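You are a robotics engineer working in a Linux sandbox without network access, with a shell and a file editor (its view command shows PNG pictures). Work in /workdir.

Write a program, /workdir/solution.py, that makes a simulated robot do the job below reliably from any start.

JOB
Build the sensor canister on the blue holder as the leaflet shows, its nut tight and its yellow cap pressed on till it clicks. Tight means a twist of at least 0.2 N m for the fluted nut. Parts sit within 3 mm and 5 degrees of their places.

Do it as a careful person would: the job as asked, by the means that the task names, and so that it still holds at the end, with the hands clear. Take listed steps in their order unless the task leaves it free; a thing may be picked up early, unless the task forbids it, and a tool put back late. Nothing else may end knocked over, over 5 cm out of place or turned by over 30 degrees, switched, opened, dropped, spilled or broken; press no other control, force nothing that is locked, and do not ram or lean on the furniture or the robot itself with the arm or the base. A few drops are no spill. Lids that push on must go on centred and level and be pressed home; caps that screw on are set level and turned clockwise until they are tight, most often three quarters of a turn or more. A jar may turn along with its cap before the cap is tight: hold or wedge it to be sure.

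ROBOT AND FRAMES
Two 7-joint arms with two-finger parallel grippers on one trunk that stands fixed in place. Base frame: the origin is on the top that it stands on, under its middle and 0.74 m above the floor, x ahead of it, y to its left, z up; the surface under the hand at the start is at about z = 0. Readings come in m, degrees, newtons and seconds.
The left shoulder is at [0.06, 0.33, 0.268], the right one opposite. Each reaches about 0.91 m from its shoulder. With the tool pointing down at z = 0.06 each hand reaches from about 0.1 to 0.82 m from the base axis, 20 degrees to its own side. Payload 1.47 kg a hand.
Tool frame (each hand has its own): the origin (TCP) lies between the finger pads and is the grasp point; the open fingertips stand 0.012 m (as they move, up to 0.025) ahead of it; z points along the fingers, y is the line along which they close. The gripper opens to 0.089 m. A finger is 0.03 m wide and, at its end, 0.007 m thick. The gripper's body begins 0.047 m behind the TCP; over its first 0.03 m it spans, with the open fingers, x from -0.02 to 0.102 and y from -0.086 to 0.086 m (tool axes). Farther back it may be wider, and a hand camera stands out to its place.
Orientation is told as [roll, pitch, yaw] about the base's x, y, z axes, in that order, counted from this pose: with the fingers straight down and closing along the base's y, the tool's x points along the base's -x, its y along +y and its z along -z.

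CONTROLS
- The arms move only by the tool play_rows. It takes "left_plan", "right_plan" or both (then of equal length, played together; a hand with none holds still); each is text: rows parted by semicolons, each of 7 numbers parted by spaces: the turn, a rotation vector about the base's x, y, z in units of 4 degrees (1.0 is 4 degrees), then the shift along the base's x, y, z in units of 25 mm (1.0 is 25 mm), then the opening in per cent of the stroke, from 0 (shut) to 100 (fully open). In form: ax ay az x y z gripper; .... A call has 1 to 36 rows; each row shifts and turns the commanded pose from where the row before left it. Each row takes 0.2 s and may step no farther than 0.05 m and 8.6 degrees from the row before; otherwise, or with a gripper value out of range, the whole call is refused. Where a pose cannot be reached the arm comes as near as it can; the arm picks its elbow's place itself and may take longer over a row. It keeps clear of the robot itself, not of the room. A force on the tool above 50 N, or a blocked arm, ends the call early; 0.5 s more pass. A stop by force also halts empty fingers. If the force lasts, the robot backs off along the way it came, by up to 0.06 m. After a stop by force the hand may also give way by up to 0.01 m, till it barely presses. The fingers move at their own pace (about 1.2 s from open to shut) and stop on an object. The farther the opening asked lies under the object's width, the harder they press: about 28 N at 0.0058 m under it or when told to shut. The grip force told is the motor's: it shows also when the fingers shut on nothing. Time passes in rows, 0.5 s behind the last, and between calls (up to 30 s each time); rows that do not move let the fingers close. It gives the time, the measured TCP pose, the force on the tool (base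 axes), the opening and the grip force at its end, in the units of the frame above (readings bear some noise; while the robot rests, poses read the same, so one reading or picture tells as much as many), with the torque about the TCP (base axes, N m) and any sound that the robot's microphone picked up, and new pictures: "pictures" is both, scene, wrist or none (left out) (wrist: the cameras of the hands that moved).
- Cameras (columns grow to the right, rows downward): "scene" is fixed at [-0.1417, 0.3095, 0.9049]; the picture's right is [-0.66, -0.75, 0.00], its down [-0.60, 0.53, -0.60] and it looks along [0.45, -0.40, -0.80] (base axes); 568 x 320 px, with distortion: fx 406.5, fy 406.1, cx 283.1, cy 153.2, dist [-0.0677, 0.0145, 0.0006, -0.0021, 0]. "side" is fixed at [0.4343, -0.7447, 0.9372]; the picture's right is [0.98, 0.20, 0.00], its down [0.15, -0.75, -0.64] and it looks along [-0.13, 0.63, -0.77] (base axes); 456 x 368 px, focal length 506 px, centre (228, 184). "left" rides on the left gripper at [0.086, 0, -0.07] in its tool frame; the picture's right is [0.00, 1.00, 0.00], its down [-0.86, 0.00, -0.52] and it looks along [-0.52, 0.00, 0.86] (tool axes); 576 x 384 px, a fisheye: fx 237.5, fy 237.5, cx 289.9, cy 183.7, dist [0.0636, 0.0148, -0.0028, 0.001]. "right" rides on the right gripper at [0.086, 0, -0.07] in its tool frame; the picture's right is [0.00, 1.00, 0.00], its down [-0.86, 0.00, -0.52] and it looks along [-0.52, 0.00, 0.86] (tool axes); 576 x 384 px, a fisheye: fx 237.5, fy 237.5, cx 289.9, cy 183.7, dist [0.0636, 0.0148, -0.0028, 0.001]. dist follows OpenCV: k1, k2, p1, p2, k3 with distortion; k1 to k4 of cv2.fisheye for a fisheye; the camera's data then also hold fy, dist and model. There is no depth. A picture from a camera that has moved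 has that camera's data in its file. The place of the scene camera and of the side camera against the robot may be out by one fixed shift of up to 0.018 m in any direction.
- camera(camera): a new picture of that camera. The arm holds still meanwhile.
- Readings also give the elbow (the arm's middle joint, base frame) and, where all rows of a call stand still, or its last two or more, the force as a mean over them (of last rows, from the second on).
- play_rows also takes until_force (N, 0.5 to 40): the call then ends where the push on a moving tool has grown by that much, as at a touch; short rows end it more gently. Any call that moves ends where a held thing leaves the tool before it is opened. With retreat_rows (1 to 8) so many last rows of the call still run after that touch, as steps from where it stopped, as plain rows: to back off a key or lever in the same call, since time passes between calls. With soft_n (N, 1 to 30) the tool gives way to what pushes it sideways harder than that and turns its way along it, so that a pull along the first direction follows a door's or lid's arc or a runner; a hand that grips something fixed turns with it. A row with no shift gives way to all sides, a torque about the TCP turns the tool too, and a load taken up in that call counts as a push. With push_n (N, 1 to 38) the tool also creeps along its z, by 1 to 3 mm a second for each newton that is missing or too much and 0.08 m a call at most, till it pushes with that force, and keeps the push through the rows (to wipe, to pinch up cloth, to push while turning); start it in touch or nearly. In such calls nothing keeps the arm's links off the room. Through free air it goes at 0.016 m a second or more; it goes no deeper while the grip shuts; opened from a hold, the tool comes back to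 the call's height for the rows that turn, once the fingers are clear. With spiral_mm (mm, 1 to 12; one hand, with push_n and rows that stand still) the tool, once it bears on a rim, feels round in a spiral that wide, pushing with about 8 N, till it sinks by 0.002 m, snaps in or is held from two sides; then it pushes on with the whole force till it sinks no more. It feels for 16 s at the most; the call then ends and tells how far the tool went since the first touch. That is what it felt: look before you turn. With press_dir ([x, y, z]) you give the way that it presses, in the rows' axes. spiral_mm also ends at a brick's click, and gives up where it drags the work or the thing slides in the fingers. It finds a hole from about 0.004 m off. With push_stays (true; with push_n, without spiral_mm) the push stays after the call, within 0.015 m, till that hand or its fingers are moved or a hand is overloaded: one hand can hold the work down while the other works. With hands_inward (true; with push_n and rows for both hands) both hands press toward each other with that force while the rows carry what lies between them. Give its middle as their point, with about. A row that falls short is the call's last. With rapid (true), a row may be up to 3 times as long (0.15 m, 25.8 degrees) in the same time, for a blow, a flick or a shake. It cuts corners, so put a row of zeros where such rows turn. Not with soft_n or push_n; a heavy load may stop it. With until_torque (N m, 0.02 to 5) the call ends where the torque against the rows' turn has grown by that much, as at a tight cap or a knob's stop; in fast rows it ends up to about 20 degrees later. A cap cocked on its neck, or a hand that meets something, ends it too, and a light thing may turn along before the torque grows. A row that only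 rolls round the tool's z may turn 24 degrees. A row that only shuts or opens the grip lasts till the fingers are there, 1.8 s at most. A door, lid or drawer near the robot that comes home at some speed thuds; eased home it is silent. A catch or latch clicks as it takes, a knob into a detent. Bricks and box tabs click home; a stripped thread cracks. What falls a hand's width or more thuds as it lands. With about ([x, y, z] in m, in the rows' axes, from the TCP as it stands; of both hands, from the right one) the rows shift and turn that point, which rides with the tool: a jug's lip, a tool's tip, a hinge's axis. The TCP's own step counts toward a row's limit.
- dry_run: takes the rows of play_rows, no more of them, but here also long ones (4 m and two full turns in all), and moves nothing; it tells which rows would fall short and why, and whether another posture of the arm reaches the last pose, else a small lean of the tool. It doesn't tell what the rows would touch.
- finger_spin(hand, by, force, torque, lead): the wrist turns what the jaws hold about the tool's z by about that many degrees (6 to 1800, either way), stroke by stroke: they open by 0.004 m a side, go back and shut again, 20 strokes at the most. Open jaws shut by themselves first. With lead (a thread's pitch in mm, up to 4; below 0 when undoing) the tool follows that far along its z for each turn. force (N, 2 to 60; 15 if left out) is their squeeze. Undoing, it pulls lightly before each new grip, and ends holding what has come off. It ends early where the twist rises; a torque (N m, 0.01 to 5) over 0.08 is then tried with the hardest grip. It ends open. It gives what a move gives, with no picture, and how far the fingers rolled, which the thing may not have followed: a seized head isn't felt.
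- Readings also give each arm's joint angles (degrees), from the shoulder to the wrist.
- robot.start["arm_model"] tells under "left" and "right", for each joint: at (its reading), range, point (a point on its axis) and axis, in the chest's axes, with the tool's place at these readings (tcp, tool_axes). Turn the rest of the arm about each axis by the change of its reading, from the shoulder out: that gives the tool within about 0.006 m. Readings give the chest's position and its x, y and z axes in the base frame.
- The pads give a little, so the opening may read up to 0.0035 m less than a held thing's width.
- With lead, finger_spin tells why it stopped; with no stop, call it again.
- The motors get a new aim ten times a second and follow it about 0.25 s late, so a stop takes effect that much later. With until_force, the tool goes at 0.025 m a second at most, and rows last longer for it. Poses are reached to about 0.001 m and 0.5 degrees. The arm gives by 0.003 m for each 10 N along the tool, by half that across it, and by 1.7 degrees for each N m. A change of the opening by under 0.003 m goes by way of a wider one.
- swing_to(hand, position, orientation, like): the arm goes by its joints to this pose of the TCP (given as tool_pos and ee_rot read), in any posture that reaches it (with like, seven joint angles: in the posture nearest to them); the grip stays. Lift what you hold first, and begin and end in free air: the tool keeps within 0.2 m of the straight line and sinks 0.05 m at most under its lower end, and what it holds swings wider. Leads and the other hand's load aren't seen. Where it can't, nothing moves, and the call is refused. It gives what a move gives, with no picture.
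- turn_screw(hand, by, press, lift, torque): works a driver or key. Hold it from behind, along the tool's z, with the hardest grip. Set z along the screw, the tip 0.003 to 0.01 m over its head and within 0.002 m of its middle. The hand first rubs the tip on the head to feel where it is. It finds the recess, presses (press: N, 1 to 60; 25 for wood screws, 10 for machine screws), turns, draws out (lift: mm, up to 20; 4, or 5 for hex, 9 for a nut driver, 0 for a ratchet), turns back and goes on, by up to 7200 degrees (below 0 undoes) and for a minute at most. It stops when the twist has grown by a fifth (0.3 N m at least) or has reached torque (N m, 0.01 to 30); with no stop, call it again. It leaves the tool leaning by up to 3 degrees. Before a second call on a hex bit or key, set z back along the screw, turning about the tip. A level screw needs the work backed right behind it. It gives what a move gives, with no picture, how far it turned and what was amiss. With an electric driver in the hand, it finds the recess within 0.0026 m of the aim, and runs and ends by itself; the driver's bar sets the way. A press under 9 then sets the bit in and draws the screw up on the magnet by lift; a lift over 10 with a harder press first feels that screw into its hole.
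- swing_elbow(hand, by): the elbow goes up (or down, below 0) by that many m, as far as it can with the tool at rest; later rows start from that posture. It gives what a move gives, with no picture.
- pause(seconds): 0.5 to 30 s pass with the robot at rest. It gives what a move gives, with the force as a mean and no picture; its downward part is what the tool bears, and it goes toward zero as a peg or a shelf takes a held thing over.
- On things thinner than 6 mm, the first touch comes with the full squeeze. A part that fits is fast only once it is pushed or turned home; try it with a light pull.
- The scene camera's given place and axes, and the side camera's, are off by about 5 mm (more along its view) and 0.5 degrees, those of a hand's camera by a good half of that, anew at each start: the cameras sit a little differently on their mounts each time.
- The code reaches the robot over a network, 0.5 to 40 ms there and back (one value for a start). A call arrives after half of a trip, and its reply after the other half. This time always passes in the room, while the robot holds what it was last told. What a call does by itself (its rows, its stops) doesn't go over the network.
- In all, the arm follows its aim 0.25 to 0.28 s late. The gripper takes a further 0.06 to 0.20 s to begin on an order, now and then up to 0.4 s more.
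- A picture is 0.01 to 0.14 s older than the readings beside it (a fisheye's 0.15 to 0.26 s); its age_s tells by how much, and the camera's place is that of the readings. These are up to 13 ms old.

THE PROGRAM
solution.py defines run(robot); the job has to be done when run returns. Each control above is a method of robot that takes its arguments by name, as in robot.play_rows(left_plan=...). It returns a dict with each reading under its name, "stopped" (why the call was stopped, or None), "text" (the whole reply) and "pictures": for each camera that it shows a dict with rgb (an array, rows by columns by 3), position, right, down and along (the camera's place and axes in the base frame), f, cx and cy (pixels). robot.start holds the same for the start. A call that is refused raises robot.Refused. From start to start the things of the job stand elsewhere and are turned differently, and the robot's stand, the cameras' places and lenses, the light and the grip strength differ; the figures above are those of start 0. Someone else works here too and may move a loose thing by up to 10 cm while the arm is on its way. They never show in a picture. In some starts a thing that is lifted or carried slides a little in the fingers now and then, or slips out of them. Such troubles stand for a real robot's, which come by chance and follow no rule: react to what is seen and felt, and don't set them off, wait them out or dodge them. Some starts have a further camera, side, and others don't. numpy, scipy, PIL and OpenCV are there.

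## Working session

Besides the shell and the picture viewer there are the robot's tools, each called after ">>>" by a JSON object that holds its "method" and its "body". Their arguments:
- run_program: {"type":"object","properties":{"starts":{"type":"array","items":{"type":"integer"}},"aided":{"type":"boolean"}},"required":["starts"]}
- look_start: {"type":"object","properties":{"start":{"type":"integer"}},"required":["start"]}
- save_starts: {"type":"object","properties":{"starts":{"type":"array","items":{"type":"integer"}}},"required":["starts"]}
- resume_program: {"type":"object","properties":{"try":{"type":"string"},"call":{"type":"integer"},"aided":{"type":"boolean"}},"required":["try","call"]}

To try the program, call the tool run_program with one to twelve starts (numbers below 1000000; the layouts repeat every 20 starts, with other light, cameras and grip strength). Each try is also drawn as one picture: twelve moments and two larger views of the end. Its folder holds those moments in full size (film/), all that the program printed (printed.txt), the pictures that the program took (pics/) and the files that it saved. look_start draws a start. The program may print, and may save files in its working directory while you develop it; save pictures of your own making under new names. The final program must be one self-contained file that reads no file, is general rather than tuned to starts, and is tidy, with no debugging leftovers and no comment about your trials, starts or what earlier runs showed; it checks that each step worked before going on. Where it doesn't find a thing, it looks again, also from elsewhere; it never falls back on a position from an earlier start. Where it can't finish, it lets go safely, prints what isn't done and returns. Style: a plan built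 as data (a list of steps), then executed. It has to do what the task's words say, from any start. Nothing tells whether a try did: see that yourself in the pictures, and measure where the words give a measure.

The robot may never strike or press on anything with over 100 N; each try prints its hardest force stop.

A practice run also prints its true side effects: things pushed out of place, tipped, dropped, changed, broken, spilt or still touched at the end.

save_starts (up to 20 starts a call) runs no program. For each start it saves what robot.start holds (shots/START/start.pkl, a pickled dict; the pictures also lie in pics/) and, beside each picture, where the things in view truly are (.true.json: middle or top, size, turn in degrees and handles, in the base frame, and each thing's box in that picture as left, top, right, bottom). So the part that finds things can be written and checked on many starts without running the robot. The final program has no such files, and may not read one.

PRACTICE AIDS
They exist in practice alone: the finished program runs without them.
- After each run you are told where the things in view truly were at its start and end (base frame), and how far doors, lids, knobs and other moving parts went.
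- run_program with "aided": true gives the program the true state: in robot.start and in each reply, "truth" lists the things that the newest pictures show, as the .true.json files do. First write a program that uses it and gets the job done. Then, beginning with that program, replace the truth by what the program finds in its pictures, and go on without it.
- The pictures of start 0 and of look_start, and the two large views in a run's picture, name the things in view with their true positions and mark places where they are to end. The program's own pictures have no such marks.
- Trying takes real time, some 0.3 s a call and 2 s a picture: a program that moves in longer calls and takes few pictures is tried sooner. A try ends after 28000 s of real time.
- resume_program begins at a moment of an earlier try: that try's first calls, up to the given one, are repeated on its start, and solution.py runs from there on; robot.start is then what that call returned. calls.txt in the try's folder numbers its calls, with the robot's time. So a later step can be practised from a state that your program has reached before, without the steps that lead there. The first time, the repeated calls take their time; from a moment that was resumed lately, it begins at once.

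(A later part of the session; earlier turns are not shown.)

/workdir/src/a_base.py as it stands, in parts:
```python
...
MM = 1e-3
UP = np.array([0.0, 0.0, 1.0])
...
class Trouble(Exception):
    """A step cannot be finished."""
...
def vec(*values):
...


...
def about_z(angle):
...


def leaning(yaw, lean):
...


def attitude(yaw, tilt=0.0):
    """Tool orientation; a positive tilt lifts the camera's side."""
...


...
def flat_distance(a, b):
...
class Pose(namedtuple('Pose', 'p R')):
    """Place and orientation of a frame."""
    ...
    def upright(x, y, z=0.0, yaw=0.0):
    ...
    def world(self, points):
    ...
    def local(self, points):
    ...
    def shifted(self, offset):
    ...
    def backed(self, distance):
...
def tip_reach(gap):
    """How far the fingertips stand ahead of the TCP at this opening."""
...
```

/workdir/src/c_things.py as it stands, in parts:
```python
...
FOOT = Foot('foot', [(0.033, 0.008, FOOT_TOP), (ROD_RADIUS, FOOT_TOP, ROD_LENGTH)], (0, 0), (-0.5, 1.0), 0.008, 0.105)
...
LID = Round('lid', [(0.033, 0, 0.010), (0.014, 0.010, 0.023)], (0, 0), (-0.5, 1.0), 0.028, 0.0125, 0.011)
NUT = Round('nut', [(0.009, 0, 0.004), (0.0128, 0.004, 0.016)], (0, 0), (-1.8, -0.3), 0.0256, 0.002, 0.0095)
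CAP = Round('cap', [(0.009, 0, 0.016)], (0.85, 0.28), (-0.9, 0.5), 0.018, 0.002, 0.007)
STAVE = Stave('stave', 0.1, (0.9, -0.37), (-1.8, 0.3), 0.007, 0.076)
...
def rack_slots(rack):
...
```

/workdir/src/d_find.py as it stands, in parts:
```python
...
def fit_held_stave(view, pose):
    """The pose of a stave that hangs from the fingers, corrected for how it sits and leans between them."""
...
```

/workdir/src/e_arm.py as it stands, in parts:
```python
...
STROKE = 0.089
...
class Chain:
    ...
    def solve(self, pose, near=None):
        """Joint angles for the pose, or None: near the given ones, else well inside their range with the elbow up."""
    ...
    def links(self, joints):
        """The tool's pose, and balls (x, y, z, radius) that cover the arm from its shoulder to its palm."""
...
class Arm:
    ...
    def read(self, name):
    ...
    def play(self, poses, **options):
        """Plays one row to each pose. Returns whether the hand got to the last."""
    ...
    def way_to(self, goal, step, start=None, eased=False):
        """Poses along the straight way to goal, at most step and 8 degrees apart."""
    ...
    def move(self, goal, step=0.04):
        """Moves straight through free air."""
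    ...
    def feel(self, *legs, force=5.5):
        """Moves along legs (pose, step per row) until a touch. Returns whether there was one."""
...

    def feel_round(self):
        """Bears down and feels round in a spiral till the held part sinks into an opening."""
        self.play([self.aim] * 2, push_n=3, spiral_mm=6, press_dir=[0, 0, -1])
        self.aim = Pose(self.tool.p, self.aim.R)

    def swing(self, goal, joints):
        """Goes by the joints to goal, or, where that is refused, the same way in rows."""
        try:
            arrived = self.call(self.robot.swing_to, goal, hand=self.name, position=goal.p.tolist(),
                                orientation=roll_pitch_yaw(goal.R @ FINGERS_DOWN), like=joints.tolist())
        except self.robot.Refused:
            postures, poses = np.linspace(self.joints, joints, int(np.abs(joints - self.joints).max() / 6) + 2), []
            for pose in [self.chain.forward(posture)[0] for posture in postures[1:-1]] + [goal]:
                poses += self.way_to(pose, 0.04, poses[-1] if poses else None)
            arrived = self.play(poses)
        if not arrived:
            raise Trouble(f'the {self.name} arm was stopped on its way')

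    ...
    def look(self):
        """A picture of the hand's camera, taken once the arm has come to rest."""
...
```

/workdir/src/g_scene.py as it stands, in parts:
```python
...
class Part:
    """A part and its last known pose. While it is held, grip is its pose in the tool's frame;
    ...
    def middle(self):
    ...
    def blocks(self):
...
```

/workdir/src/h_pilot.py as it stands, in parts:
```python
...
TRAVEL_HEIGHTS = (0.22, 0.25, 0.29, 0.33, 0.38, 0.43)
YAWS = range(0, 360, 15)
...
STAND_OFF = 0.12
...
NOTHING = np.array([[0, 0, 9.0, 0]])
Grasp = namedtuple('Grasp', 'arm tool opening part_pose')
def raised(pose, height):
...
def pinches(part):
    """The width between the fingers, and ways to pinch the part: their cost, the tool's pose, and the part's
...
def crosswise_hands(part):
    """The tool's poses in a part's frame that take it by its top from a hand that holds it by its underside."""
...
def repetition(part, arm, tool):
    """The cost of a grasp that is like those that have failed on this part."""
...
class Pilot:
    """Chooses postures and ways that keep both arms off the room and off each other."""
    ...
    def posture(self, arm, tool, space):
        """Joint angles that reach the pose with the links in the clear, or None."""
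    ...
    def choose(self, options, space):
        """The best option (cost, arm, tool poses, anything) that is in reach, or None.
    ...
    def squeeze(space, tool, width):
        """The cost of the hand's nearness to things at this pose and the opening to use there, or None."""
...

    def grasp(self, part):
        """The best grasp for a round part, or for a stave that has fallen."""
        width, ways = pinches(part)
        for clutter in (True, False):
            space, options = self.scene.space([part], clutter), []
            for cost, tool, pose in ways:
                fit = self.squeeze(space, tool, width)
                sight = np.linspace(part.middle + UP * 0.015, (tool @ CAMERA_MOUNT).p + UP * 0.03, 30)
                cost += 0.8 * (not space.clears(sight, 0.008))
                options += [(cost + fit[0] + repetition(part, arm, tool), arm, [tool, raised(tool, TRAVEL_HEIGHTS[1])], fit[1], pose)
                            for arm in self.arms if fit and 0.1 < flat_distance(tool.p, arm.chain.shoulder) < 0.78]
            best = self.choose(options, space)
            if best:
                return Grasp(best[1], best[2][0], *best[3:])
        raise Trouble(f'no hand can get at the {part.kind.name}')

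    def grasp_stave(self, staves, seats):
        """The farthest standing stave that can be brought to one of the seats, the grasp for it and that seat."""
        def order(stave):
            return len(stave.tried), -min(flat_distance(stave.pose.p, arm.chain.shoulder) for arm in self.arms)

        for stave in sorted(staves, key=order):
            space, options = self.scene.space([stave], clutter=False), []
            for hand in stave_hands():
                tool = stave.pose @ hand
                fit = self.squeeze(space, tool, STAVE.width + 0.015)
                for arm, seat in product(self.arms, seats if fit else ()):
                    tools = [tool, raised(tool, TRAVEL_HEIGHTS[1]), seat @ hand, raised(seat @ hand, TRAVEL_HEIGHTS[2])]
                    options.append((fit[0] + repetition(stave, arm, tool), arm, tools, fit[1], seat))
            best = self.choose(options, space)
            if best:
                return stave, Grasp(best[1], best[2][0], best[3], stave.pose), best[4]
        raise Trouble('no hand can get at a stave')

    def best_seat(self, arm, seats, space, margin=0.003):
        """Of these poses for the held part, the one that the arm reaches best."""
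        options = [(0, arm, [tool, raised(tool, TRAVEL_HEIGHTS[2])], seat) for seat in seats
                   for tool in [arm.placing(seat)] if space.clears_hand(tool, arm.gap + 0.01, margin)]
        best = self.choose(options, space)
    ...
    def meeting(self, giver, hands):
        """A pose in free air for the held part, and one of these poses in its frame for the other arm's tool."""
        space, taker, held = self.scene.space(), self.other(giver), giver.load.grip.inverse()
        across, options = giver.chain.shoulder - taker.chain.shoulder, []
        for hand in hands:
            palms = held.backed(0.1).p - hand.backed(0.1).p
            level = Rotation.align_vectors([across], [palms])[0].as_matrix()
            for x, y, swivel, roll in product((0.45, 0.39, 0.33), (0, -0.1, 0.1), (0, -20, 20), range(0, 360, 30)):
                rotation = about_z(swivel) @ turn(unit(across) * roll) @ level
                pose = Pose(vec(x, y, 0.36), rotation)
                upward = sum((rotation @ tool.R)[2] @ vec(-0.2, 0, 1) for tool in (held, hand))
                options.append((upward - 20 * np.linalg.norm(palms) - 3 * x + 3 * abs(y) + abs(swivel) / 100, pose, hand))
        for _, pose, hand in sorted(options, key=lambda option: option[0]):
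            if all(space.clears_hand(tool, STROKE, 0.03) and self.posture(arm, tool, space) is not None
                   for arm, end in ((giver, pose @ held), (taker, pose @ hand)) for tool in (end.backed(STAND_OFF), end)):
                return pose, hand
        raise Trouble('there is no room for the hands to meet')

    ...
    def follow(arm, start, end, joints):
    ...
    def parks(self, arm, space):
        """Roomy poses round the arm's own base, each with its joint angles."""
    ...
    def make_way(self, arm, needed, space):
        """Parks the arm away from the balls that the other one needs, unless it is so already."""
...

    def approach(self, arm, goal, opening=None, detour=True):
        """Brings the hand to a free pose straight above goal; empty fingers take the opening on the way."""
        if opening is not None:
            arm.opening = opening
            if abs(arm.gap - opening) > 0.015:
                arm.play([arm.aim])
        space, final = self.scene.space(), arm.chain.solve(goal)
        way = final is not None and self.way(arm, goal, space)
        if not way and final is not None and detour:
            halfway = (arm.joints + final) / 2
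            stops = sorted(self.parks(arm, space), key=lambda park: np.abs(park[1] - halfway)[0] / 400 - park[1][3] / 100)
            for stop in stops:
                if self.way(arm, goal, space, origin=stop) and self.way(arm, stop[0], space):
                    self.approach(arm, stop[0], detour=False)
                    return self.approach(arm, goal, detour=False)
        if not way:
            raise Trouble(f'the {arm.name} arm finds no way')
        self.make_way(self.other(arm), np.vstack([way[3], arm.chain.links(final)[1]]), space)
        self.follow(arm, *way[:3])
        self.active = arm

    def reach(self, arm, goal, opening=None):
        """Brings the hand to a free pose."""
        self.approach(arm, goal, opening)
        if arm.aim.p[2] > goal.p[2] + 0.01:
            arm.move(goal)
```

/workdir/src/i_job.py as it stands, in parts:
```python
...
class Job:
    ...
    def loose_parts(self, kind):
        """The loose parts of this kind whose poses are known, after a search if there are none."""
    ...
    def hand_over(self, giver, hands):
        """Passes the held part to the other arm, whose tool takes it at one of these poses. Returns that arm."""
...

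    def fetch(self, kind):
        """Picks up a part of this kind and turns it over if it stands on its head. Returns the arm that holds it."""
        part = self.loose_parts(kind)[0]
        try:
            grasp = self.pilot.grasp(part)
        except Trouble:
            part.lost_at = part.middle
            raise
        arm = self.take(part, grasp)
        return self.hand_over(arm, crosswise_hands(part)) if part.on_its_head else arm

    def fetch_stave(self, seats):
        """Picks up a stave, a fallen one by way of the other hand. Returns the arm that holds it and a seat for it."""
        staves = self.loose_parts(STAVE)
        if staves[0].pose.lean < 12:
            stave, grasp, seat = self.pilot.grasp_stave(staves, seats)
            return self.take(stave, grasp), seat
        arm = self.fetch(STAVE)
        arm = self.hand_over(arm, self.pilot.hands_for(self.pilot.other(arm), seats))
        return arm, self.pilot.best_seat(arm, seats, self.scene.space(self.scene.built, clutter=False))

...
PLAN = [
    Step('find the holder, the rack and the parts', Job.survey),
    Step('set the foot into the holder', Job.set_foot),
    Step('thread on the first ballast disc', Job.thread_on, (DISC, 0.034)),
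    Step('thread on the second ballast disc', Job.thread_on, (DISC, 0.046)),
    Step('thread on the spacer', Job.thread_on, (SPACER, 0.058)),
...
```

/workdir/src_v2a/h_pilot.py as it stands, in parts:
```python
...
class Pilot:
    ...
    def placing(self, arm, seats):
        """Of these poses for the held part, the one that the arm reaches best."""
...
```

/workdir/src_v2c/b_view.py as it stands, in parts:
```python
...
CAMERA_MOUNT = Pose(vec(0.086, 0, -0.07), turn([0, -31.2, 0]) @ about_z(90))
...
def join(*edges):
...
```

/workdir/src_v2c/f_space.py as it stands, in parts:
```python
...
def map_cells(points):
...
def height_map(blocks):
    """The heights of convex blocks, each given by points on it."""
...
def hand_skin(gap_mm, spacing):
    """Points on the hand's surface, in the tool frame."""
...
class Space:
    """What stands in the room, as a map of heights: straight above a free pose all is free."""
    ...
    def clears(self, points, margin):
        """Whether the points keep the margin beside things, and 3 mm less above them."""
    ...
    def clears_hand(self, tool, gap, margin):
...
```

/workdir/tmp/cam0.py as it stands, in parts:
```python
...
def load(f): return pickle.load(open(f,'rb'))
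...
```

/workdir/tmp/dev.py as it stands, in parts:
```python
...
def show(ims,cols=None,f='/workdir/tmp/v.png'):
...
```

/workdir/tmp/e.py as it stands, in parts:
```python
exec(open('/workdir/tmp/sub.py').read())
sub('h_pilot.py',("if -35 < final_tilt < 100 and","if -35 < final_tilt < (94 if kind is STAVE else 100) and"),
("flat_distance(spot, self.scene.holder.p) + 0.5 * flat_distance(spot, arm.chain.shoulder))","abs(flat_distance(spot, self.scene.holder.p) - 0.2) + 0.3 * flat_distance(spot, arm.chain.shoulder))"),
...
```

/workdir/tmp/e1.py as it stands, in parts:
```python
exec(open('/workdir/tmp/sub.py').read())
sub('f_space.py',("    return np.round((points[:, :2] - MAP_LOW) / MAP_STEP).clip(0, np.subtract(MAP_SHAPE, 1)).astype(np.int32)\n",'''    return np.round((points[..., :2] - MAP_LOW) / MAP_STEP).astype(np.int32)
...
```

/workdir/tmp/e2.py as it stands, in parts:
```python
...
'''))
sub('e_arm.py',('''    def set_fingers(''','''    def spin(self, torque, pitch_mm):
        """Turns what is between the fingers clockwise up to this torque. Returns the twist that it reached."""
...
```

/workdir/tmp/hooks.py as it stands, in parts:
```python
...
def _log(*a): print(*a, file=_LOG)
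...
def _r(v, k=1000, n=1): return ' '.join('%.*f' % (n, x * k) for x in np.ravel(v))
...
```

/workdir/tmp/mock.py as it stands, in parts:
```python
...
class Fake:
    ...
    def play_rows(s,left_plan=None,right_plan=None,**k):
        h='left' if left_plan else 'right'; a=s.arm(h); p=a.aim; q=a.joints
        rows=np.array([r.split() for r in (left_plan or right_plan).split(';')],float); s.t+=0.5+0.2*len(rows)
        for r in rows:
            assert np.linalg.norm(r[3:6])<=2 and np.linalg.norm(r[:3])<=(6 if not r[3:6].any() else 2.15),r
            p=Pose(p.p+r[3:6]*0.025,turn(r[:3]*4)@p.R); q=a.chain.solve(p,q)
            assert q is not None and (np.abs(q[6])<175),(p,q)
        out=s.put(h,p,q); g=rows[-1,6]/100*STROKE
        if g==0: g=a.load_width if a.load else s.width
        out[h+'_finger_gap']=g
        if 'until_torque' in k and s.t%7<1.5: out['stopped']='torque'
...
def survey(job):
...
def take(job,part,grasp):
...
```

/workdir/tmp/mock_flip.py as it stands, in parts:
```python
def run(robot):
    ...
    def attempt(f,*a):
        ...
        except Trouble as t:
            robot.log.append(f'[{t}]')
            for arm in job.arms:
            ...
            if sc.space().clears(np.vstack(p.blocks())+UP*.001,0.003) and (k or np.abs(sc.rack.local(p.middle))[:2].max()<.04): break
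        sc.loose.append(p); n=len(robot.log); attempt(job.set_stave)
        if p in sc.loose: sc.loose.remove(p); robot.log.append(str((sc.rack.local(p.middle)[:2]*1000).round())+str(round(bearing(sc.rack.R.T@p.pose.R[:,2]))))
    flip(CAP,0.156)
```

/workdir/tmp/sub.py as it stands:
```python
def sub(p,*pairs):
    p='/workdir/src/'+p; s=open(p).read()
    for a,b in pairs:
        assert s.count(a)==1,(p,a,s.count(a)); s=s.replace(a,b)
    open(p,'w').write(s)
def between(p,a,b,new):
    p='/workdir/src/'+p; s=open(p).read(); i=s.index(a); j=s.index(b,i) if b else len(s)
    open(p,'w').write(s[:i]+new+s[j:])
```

```bash
cd /workdir && python - <<'E'
exec(open('tmp/sub.py').read())
between('h_pilot.py','    def grasp(self, part):','    def grasp_stave(','''    def grasp(self, part):
        """The best grasp for a round part or for a stave that has fallen, or None."""
        width, ways = pinches(part)
        for clutter in (True, False):
            space, options = self.scene.space([part], clutter), []
            for cost, tool, pose in ways:
                fit = self.squeeze(space, tool, width)
                sight = np.linspace(part.middle + UP * 0.015, (tool @ CAMERA_MOUNT).p + UP * 0.03, 30)
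                cost += 0.8 * (not space.clears(sight, 0.008))
                options += [(cost + fit[0] + repetition(part, arm, tool), arm, [tool, raised(tool, TRAVEL_HEIGHTS[1])], fit[1], pose)
                            for arm in self.arms if fit and 0.1 < flat_distance(tool.p, arm.chain.shoulder) < 0.78]
            best = self.choose(options, space)
            if best:
                return Grasp(best[1], best[2][0], *best[3:])
        return None

    def drag(self, part):
        """An arm, and the poses between which its shut fingertips drag the part to where it can be pinched."""
        points, (width, ways) = np.vstack(part.blocks()), pinches(part)
        top = vec(*part.middle[:2], part.middle[2] + np.ptp(points[:, 2]) / 2)
        tools = [tool for _, tool, _ in sorted(ways, key=lambda way: way[0])[:30]]
        for clutter in (True, False):
            space = self.scene.space([part], clutter)
            for length, azimuth in product(np.arange(0.03, 0.2, 0.02), range(0, 360, 10)):
                shifts = np.linspace(0, 1, 9)[:, None] * (about_z(azimuth) @ vec(length, 0, 0))
                if not (all(space.clears(0.8 * points + 0.2 * top + shift, 0) for shift in shifts[1:])
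                        and any(space.clears_hand(tool.shifted(shifts[-1]), width + 0.014, 0.009) for tool in tools)):
                    continue
                presses = [(abs(aside) / 0.01, Pose(top - attitude(yaw) @ vec(aside, 0, tip_reach(0)), attitude(yaw)))
                           for yaw, aside in product(YAWS, (0, -0.01, 0.01))]
                best = self.choose([(cost, arm, [tool, tool.shifted(shifts[-1]), raised(tool, TRAVEL_HEIGHTS[1])])
                                    for cost, tool in presses for arm in self.arms
                                    if all(space.clears_hand(tool.shifted(shift), 0, 0.003) for shift in shifts[::2])], space)
                if best:
                    return best[1], *best[2][:2]
        raise Trouble(f'no hand can get at the {part.kind.name}')

''')
between('h_pilot.py','''        for _, pose, hand in sorted(options''','''        raise Trouble('there is no room for the hands''','''        for _, pose, hand in sorted(options, key=lambda option: option[0]):
            if can_advance(giver, pose @ held) and can_advance(taker, pose @ hand):
                return pose, hand
''')
sub('h_pilot.py',('''for the other arm's tool."""
        space, taker''','''for the other arm's tool."""
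        def can_advance(arm, goal):
            first, last = (self.posture(arm, tool, space) if space.clears_hand(tool, STROKE, 0.03) else None
                           for tool in (goal.backed(STAND_OFF), goal))
            return first is not None and last is not None and np.abs(last - first).max() < 60

        space, taker'''))
between('h_pilot.py','    def approach(','    def reach(','''    def approach(self, arm, goal, opening=None, detour=True):
        """Brings the hand to a free pose straight above goal; empty fingers take the opening on the way.

        The other arm makes way, unless it holds a part."""
        if opening is not None:
            arm.opening = opening
            if abs(arm.gap - opening) > 0.015:
                arm.play([arm.aim])
        space, final, other = self.scene.space(), arm.chain.solve(goal), self.other(arm)
        avoid = other.chain.links(other.joints)[1] + (0, 0, 0, 0.05) if other.load else NOTHING
        way = final is not None and self.way(arm, goal, space, avoid)
        if not way and final is not None and detour:
            halfway = (arm.joints + final) / 2
            stops = sorted(self.parks(arm, space), key=lambda park: np.abs(park[1] - halfway)[0] / 400 - park[1][3] / 100)
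            for stop in stops:
                if self.way(arm, goal, space, avoid, stop) and self.way(arm, stop[0], space, avoid):
                    self.approach(arm, stop[0], detour=False)
                    return self.approach(arm, goal, detour=False)
        if not way:
            raise Trouble(f'the {arm.name} arm finds no way')
        if not other.load:
            self.make_way(other, np.vstack([way[3], arm.chain.links(final)[1]]), space)
        self.follow(arm, *way[:3])
        self.active = arm

''')
between('e_arm.py','    def feel_round(','    def swing(','''    def bear_down(self, poses, **options):
        """Plays rows while pressing down lightly."""
        self.play(poses, push_n=3, press_dir=[0, 0, -1], **options)
        self.aim = Pose(self.tool.p, self.aim.R)

    def feel_round(self):
        """Feels round in a spiral till the held part sinks into an opening."""
        self.bear_down([self.aim] * 2, spiral_mm=6)

''')
between('i_job.py','    def fetch(self','    def fetch_stave(','''    def drag_out(self, part):
        """Drags a part out of a place that is too tight for the fingers."""
        part.lost_at = part.middle
        arm, start, end = self.pilot.drag(part)
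        self.pilot.reach(arm, start.shifted(UP * 0.02), 0.0)
        if arm.feel((start.shifted(-UP * 0.015), 0.002), force=4):
            arm.bear_down(arm.way_to(arm.aim.shifted(end.p - start.p), 0.006))
            part.lost_at = part.middle + end.p - start.p
        arm.move(raised(arm.aim, TRAVEL_HEIGHTS[0]))

    def fetch(self, kind):
        """Picks up a part of this kind and turns it over if it stands on its head. Returns the arm that holds it."""
        part = self.loose_parts(kind)[0]
        grasp = self.pilot.grasp(part)
        if not grasp:
            self.drag_out(part)
            raise Trouble(f'the {kind.name} lay where no hand could pinch it')
        arm = self.take(part, grasp)
        return self.hand_over(arm, crosswise_hands(part)) if part.on_its_head else arm

''')
s=open('tmp/mock_flip.py').read()
s=s.replace("n=len(robot.log); attempt(job.set_stave)","""n=len(robot.log); attempt(job.set_stave)
        if p.lost_at is not None:
            robot.log.append('D%s'%((sc.rack.R.T@(p.lost_at-p.middle))[:2]*1000).round()+str((sc.rack.local(p.middle)[:2]*1000).round())); p.pose=p.pose.shifted(p.lost_at-p.middle); p.lost_at=None; attempt(job.set_stave)""")
s=s.replace("robot.log.append(f'[{t}]')","robot.log.append(f'[{str(t)[-18:]}]')")
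s+="    robot.log[:]=[l for l in robot.log if l[0] not in '~<>' and not l.isdigit()]\n"
open('tmp/mock_flip.py','w').write(s)
E
sed -i 's/if g==0: g=a.load_width if a.load else s.width/if g==0: g=a.load_width if a.load else s.width\n        if k.get("until_force")==4: out["stopped"]="touch"/' tmp/mock.py
(M2=tmp/mock_flip.py timeout 560 python tmp/mock.py 1 2 3 4 5 6 8 10 > tmp/o1.txt 2>&1 &); M2=tmp/mock_flip.py timeout 560 python tmp/mock.py 13 18 12 14 15 16 17 19 > tmp/o2.txt 2>&1; sleep 10; cat tmp/o1.txt tmp/o2.txt
```

```text
1 sim 348 cpu 23.3 Lboa_ Rsta_! Rsta_-8 Lsta_ Rsta_ [n get at the stave] D[0. 0.][ 75. -29.] [n get at the stave] [ 75. -29.]83 Lsta_+8' Rcap_-16
2 sim 356 cpu 16.8 Lboa_' Rsta_! Lsta_ Rsta_! Rsta_+16 [n get at the stave] D[0. 0.][ 23. 122.] [n get at the stave] [ 23. 122.]-9 Lsta_ Rcap_
3 sim 367 cpu 19.8 Lboa_ Rsta_! Lsta_ [n get at the stave] D[0. 0.][ 14. 121.] [n get at the stave] [ 14. 121.]160 Rsta_ Lsta_ Rsta_ Rcap_-16
4 sim 406 cpu 13.7 Lboa_ Rsta_! Rsta_ Lsta_ Rsta_ Rsta_ Lsta_ Rcap_
5 sim 436 cpu 26.9 Lboa_ Rsta_-8' Rsta_ Rsta_ Rsta_+8 Rsta_+8 Rsta_ Rcap_-16'
6 sim 406 cpu 14.8 Lboa_ Rsta_+8' Rsta_ Lsta_ Rsta_ Lsta_ Rsta_ Rcap_
8 sim 400 cpu 14.3 Lboa_ Rsta_! Rsta_-8 Lsta_-8 Rsta_ Rsta_! Rsta_ Lcap_
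10 sim 417 cpu 28.4 Rboa_ Rsta_! Rsta_+8 Rsta_' Rsta_+8 Rsta_ Rsta_-8 Rcap_-16
13 sim 309 cpu 38.4 Lboa_ Rsta_! Rsta_' Rsta_ [n get at the stave] D[0. 0.][90. 72.] [n get at the stave] [90. 72.]-90 Rsta_ [n get at the stave] D[0. 0.][ 69. -46.] [n get at the stave] [ 69. -46.]-94 Rcap_-24
18 sim 418 cpu 24.1 Lboa_ Rsta_! Rsta_+8 Rsta_ Rsta_ Rsta_ Rsta_ Lcap_-8'
12 sim 436 cpu 34.3 Lboa_ Rsta_! Lsta_-16' Rsta_ Rsta_+8 Rsta_-8 Rsta_' Rcap_
14 sim 407 cpu 18.6 Lboa_ Rsta_! Rsta_ Rsta_-8' Rsta_-8' Rsta_-16' Rsta_ Rcap_-32
15 sim 361 cpu 18.0 Lboa_ Rsta_! Rsta_ Rsta_' [n get at the stave] D[0. 0.][-74.  21.] [n get at the stave] [-74.  21.]95 Rsta_ Lsta_ Rcap_
16 sim 431 cpu 28.1 Lboa_ Rsta_! Rsta_+8 Rsta_ Rsta_+16' Rsta_ Rsta_ Rcap_
17 sim 413 cpu 19.1 Lboa_ Rsta_! Rsta_+8 Rsta_ Rsta_ Lsta_+8 Rsta_ Rcap_
19 sim 400 cpu 15.8 Lboa_ Rsta_! Lsta_ Rsta_' Rsta_+8 Lsta_ Rsta_ Lcap_
```

```bash
cd /workdir && cat > tmp/m2.py <<'E'
CASES={1:(75,-29,83),2:(23,122,-9),3:(14,121,160),13:(69,-46,-94),15:(-74,21,95)}
def run(robot):
    job=Job(robot); survey(job); sc=job.scene; P=job.pilot
    sc.loose=[p for p in sc.loose if p.kind in (LID,NUT,CAP)]; sc.built=[Part(FOOT,sc.holder.shifted(UP*.006))]
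    x,y,a=CASES[robot.n]; R=sc.rack.R@leaning(a,90); part=Part(STAVE,Pose(sc.rack.world(vec(x,y,3.5)*MM)-R@STAVE.middle,R)); sc.loose.append(part)
    points,(width,ways)=np.vstack(part.blocks()),pinches(part); top=vec(*part.middle[:2], part.middle[2] + np.ptp(points[:, 2]) / 2)
    space=sc.space([part],False); tools = [tool for _, tool, _ in sorted(ways, key=lambda way: way[0])[:30]]
    n=[0,0,0]
    for length, azimuth in product(np.arange(0.03, 0.2, 0.02), range(0, 360, 10)):
        shifts = np.linspace(0, 1, 9)[:, None] * (about_z(azimuth) @ vec(length, 0, 0))
        a=all(space.clears(0.8 * points + 0.2 * top + shift, 0) for shift in shifts[1:]); b=any(space.clears_hand(tool.shifted(shifts[-1]), width + 0.014, 0.009) for tool in tools)
        n[0]+=a; n[1]+=b; n[2]+=a and b
    _p(robot.n,n,'leaf',sc.rack.local(sc.leaflet.p)*1000,'presses',sum(space.clears_hand(Pose(top - attitude(yaw) @ vec(aside, 0, tip_reach(0)), attitude(yaw)),0,.003) for yaw, aside in product(YAWS, (0, -0.01, 0.01))),
       'tips',[round(t.world(hand_skin(35,0.0095))[:,2].min()*1000,1) for t in tools[::3]])
E
M2=tmp/m2.py timeout 500 python tmp/mock.py 1 2 3 13 15 | grep leaf
```

```text
1 [131, 0, 0] leaf [ 98.23 256.33   0.  ] presses 54 tips [np.float64(-5.7), np.float64(-2.7), np.float64(-7.7), np.float64(-7.7), np.float64(-5.7), np.float64(-5.7), np.float64(-4.7), np.float64(-2.7), np.float64(-2.7), np.float64(-2.3)]
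2 [10, 0, 0] leaf [105.14 214.59   0.  ] presses 52 tips [np.float64(-5.7), np.float64(-2.7), np.float64(-7.7), np.float64(-7.7), np.float64(-5.7), np.float64(-5.7), np.float64(-4.7), np.float64(-2.7), np.float64(-2.7), np.float64(-2.3)]
3 [30, 0, 0] leaf [ 92.32 255.76   0.  ] presses 40 tips [np.float64(-5.7), np.float64(-2.7), np.float64(-7.7), np.float64(-7.7), np.float64(-5.7), np.float64(-5.7), np.float64(-4.7), np.float64(-2.7), np.float64(-2.7), np.float64(-2.3)]
13 [125, 0, 0] leaf [117.18 203.98   0.  ] presses 33 tips [np.float64(-5.7), np.float64(-2.7), np.float64(-7.7), np.float64(-7.7), np.float64(-5.7), np.float64(-5.7), np.float64(-4.7), np.float64(-2.7), np.float64(-2.7), np.float64(-2.3)]
15 [119, 0, 0] leaf [ 95. 175.   0.] presses 54 tips [np.float64(-5.7), np.float64(-2.7), np.float64(-7.7), np.float64(-7.7), np.float64(-5.7), np.float64(-5.7), np.float64(-4.7), np.float64(-2.7), np.float64(-2.7), np.float64(-2.3)]
```

```bash
cd /workdir && python - <<'E'
exec(open('tmp/sub.py').read())
sub('h_pilot.py',("        tools = [tool for _, tool, _ in sorted(ways, key=lambda way: way[0])[:30]]\n",
"        tools = [tool for _, tool, _ in sorted(ways, key=lambda way: way[0])\n                 if BARE_TABLE.clears_hand(tool, width + 0.014, 0.009)][:30]\n"))
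s=open('src/f_space.py').read()+"\n\nBARE_TABLE = Space(height_map([]))\n"; open('src/f_space.py','w').write(s)
E
(M2=tmp/mock_flip.py timeout 560 python tmp/mock.py 1 2 3 > tmp/o1.txt 2>&1 &); M2=tmp/mock_flip.py timeout 560 python tmp/mock.py 13 15 > tmp/o2.txt 2>&1; sleep 10; cat tmp/o1.txt tmp/o2.txt
```

```text
1 sim 407 cpu 17.7 Lboa_ Rsta_! Rsta_-8 Lsta_ Rsta_ [and could pinch it] D[30.  0.][ 75. -29.] Rsta_ Lsta_' Rcap_-16
2 sim 356 cpu 19.2 Lboa_' Rsta_! Lsta_ Rsta_! Rsta_+16 [n get at the stave] D[0. 0.][ 23. 122.] [n get at the stave] [ 23. 122.]-9 Lsta_ Rcap_
3 sim 426 cpu 24.5 Lboa_ Rsta_! Lsta_ [and could pinch it] D[28. 10.][ 14. 121.] Rsta_' Rsta_ Lsta_ Rsta_ Rcap_-16
13 sim 436 cpu 36.0 Lboa_ Rsta_! Rsta_' Rsta_ [and could pinch it] D[-15.  26.][90. 72.] Rsta_' Rsta_ [and could pinch it] D[30.  0.][ 69. -46.] Rsta_ Rcap_-24
15 sim 425 cpu 22.2 Lboa_ Rsta_! Rsta_ Rsta_' [and could pinch it] D[-15.  26.][-74.  21.] Rsta_' Rsta_ Lsta_ Rcap_
```

```bash
cd /workdir && cat >> tmp/m2.py <<'E'
    tools=[(c,t) for c,t,_ in ways if BARE_TABLE.clears_hand(t,width+.012,.006)]; _p('leaf n',len(tools))
    for length, azimuth in product(np.arange(0.03, 0.2, 0.02), range(0, 360, 10)):
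        shifts = np.linspace(0, 1, 9)[:, None] * (about_z(azimuth) @ vec(length, 0, 0))
        if all(space.clears(0.8 * points + 0.2 * top + shift, 0) for shift in shifts[1:]):
            _p('leaf',(sc.rack.R.T@shifts[-1]*1000)[:2].round(),[sum(space.clears_hand(t.shifted(shifts[-1]),width+r,m) for c,t in tools) for r,m in ((.008,.003),(.012,.006),(.014,.009))])
    H=sc.space(clutter=False).heights; c=map_cells(part.middle); im=np.sqrt(H[c[0]-100:c[0]+100,c[1]-100:c[1]+100].clip(0,.2)/.2)
    show([cv2.resize(im,None,fx=2.5,fy=2.5,interpolation=0)])
E
M2=tmp/m2.py timeout 500 python tmp/mock.py 2 | grep leaf | cut -c1-100
```

```text
2 [10, 0, 0] leaf [105.14 214.59   0.  ] presses 52 tips [np.float64(-5.7), np.float64(-2.7), np.flo
leaf n 92
leaf [30.  0.] [2, 0, 0]
leaf [30.  5.] [19, 0, 0]
leaf [-26.  15.] [21, 19, 0]
leaf [-28.  10.] [2, 0, 0]
leaf [-30.   5.] [0, 0, 0]
leaf [-30.   0.] [0, 0, 0]
leaf [-30.  -5.] [2, 0, 0]
leaf [ 26. -15.] [2, 0, 0]
leaf [ 28. -10.] [2, 0, 0]
leaf [30. -5.] [2, 0, 0]
```

View /workdir/tmp/v.png

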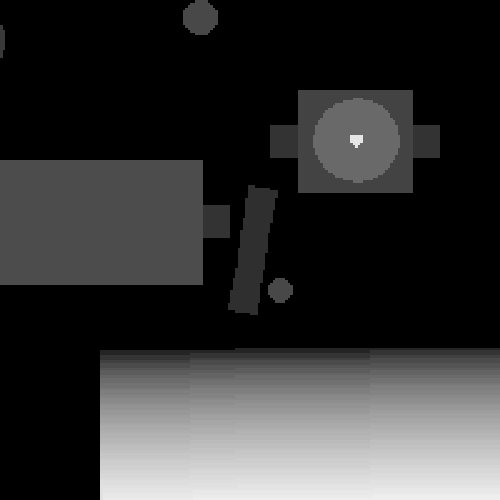

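```bash
cd /workdir && python - <<'E'
exec(open('tmp/sub.py').read())
sub('h_pilot.py',('''        tools = [tool for _, tool, _ in sorted(ways, key=lambda way: way[0])
                 if BARE_TABLE.clears_hand(tool, width + 0.014, 0.009)][:30]
        for clutter in (True, False):
''','''        tools = [tool for _, tool, _ in ways if BARE_TABLE.clears_hand(tool, width + 0.012, 0.009)]
        for clutter, margin in ((True, 0.009), (True, 0.006), (False, 0.003)):
'''),("any(space.clears_hand(tool.shifted(shifts[-1]), width + 0.014, 0.009) for tool in tools)","any(space.clears_hand(tool.shifted(shifts[-1]), width + 0.012, margin) for tool in tools)"))
E
cat > tmp/x_rec.py <<'E'

_RNG = np.random.default_rng(int(_tm.time() * 1000) % 100000); _LEFT = [5]; _FORCE = [1]
def _let_fall(job, arm):
    _log('   DROP', arm.load.kind.name); g = 100 * (arm.load_width + 0.012) / STROKE
    job.robot.play_rows(**{arm.name + '_plan': ';'.join('0 0 0 0 0 0 %.3f' % g for _ in range(4))}); arm.play([arm.aim])
_fs0 = Job.fetch_stave
def _fs(self, seats):
    arm, seat = _fs0(self, seats)
    if len(seats) == 1 and _LEFT[0]:
        _LEFT[0] -= 1; arm.load.tried = []
        self.pilot.approach(arm, arm.placing(seat, 0.11)); v = arm.look(); fit_held_stave(v, arm.load_pose)
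        slots = rack_slots(self.scene.rack)
        for k in _RNG.permutation(6):
            for yaw in (0, 180, 90, 270):
                tool = arm.placing(slots[k] @ Pose.upright(0, 0, 0, yaw), _RNG.uniform(0.09, 0.13))
                if self.pilot.posture(arm, tool, self.scene.space()) is not None:
                    self.pilot.reach(arm, tool); _let_fall(self, arm)
    return arm, seat
Job.fetch_stave = _fs
_grasp0 = Pilot.grasp
def _grasp(self, part):
    if part.kind is STAVE and _FORCE[0] and part.middle[2] < 0.006: _FORCE[0] -= 1; return None
    return _grasp0(self, part)
Pilot.grasp = _grasp
_drag0 = Pilot.drag
def _drag(self, part):
    a, s, e = _drag0(self, part); _log('   DRAG from', _r(part.middle), 'to', _r(part.middle + e.p - s.p)); return a, s, e
Pilot.drag = _drag
_me0 = Pilot.meeting
def _me(self, giver, hands):
    pose, hand = _me0(self, giver, hands); _log('   PALMS %.0f' % (1000 * np.linalg.norm(giver.placing(pose).backed(.1).p - (pose @ hand).backed(.1).p))); return pose, hand
Pilot.meeting = _me
ATTEMPTS = 16
PLAN[2:] = PLAN[7:13] + [PLAN[-1]]
E
./build.sh dev tmp/x_rec.py
```

```text
2130 solution.py
```

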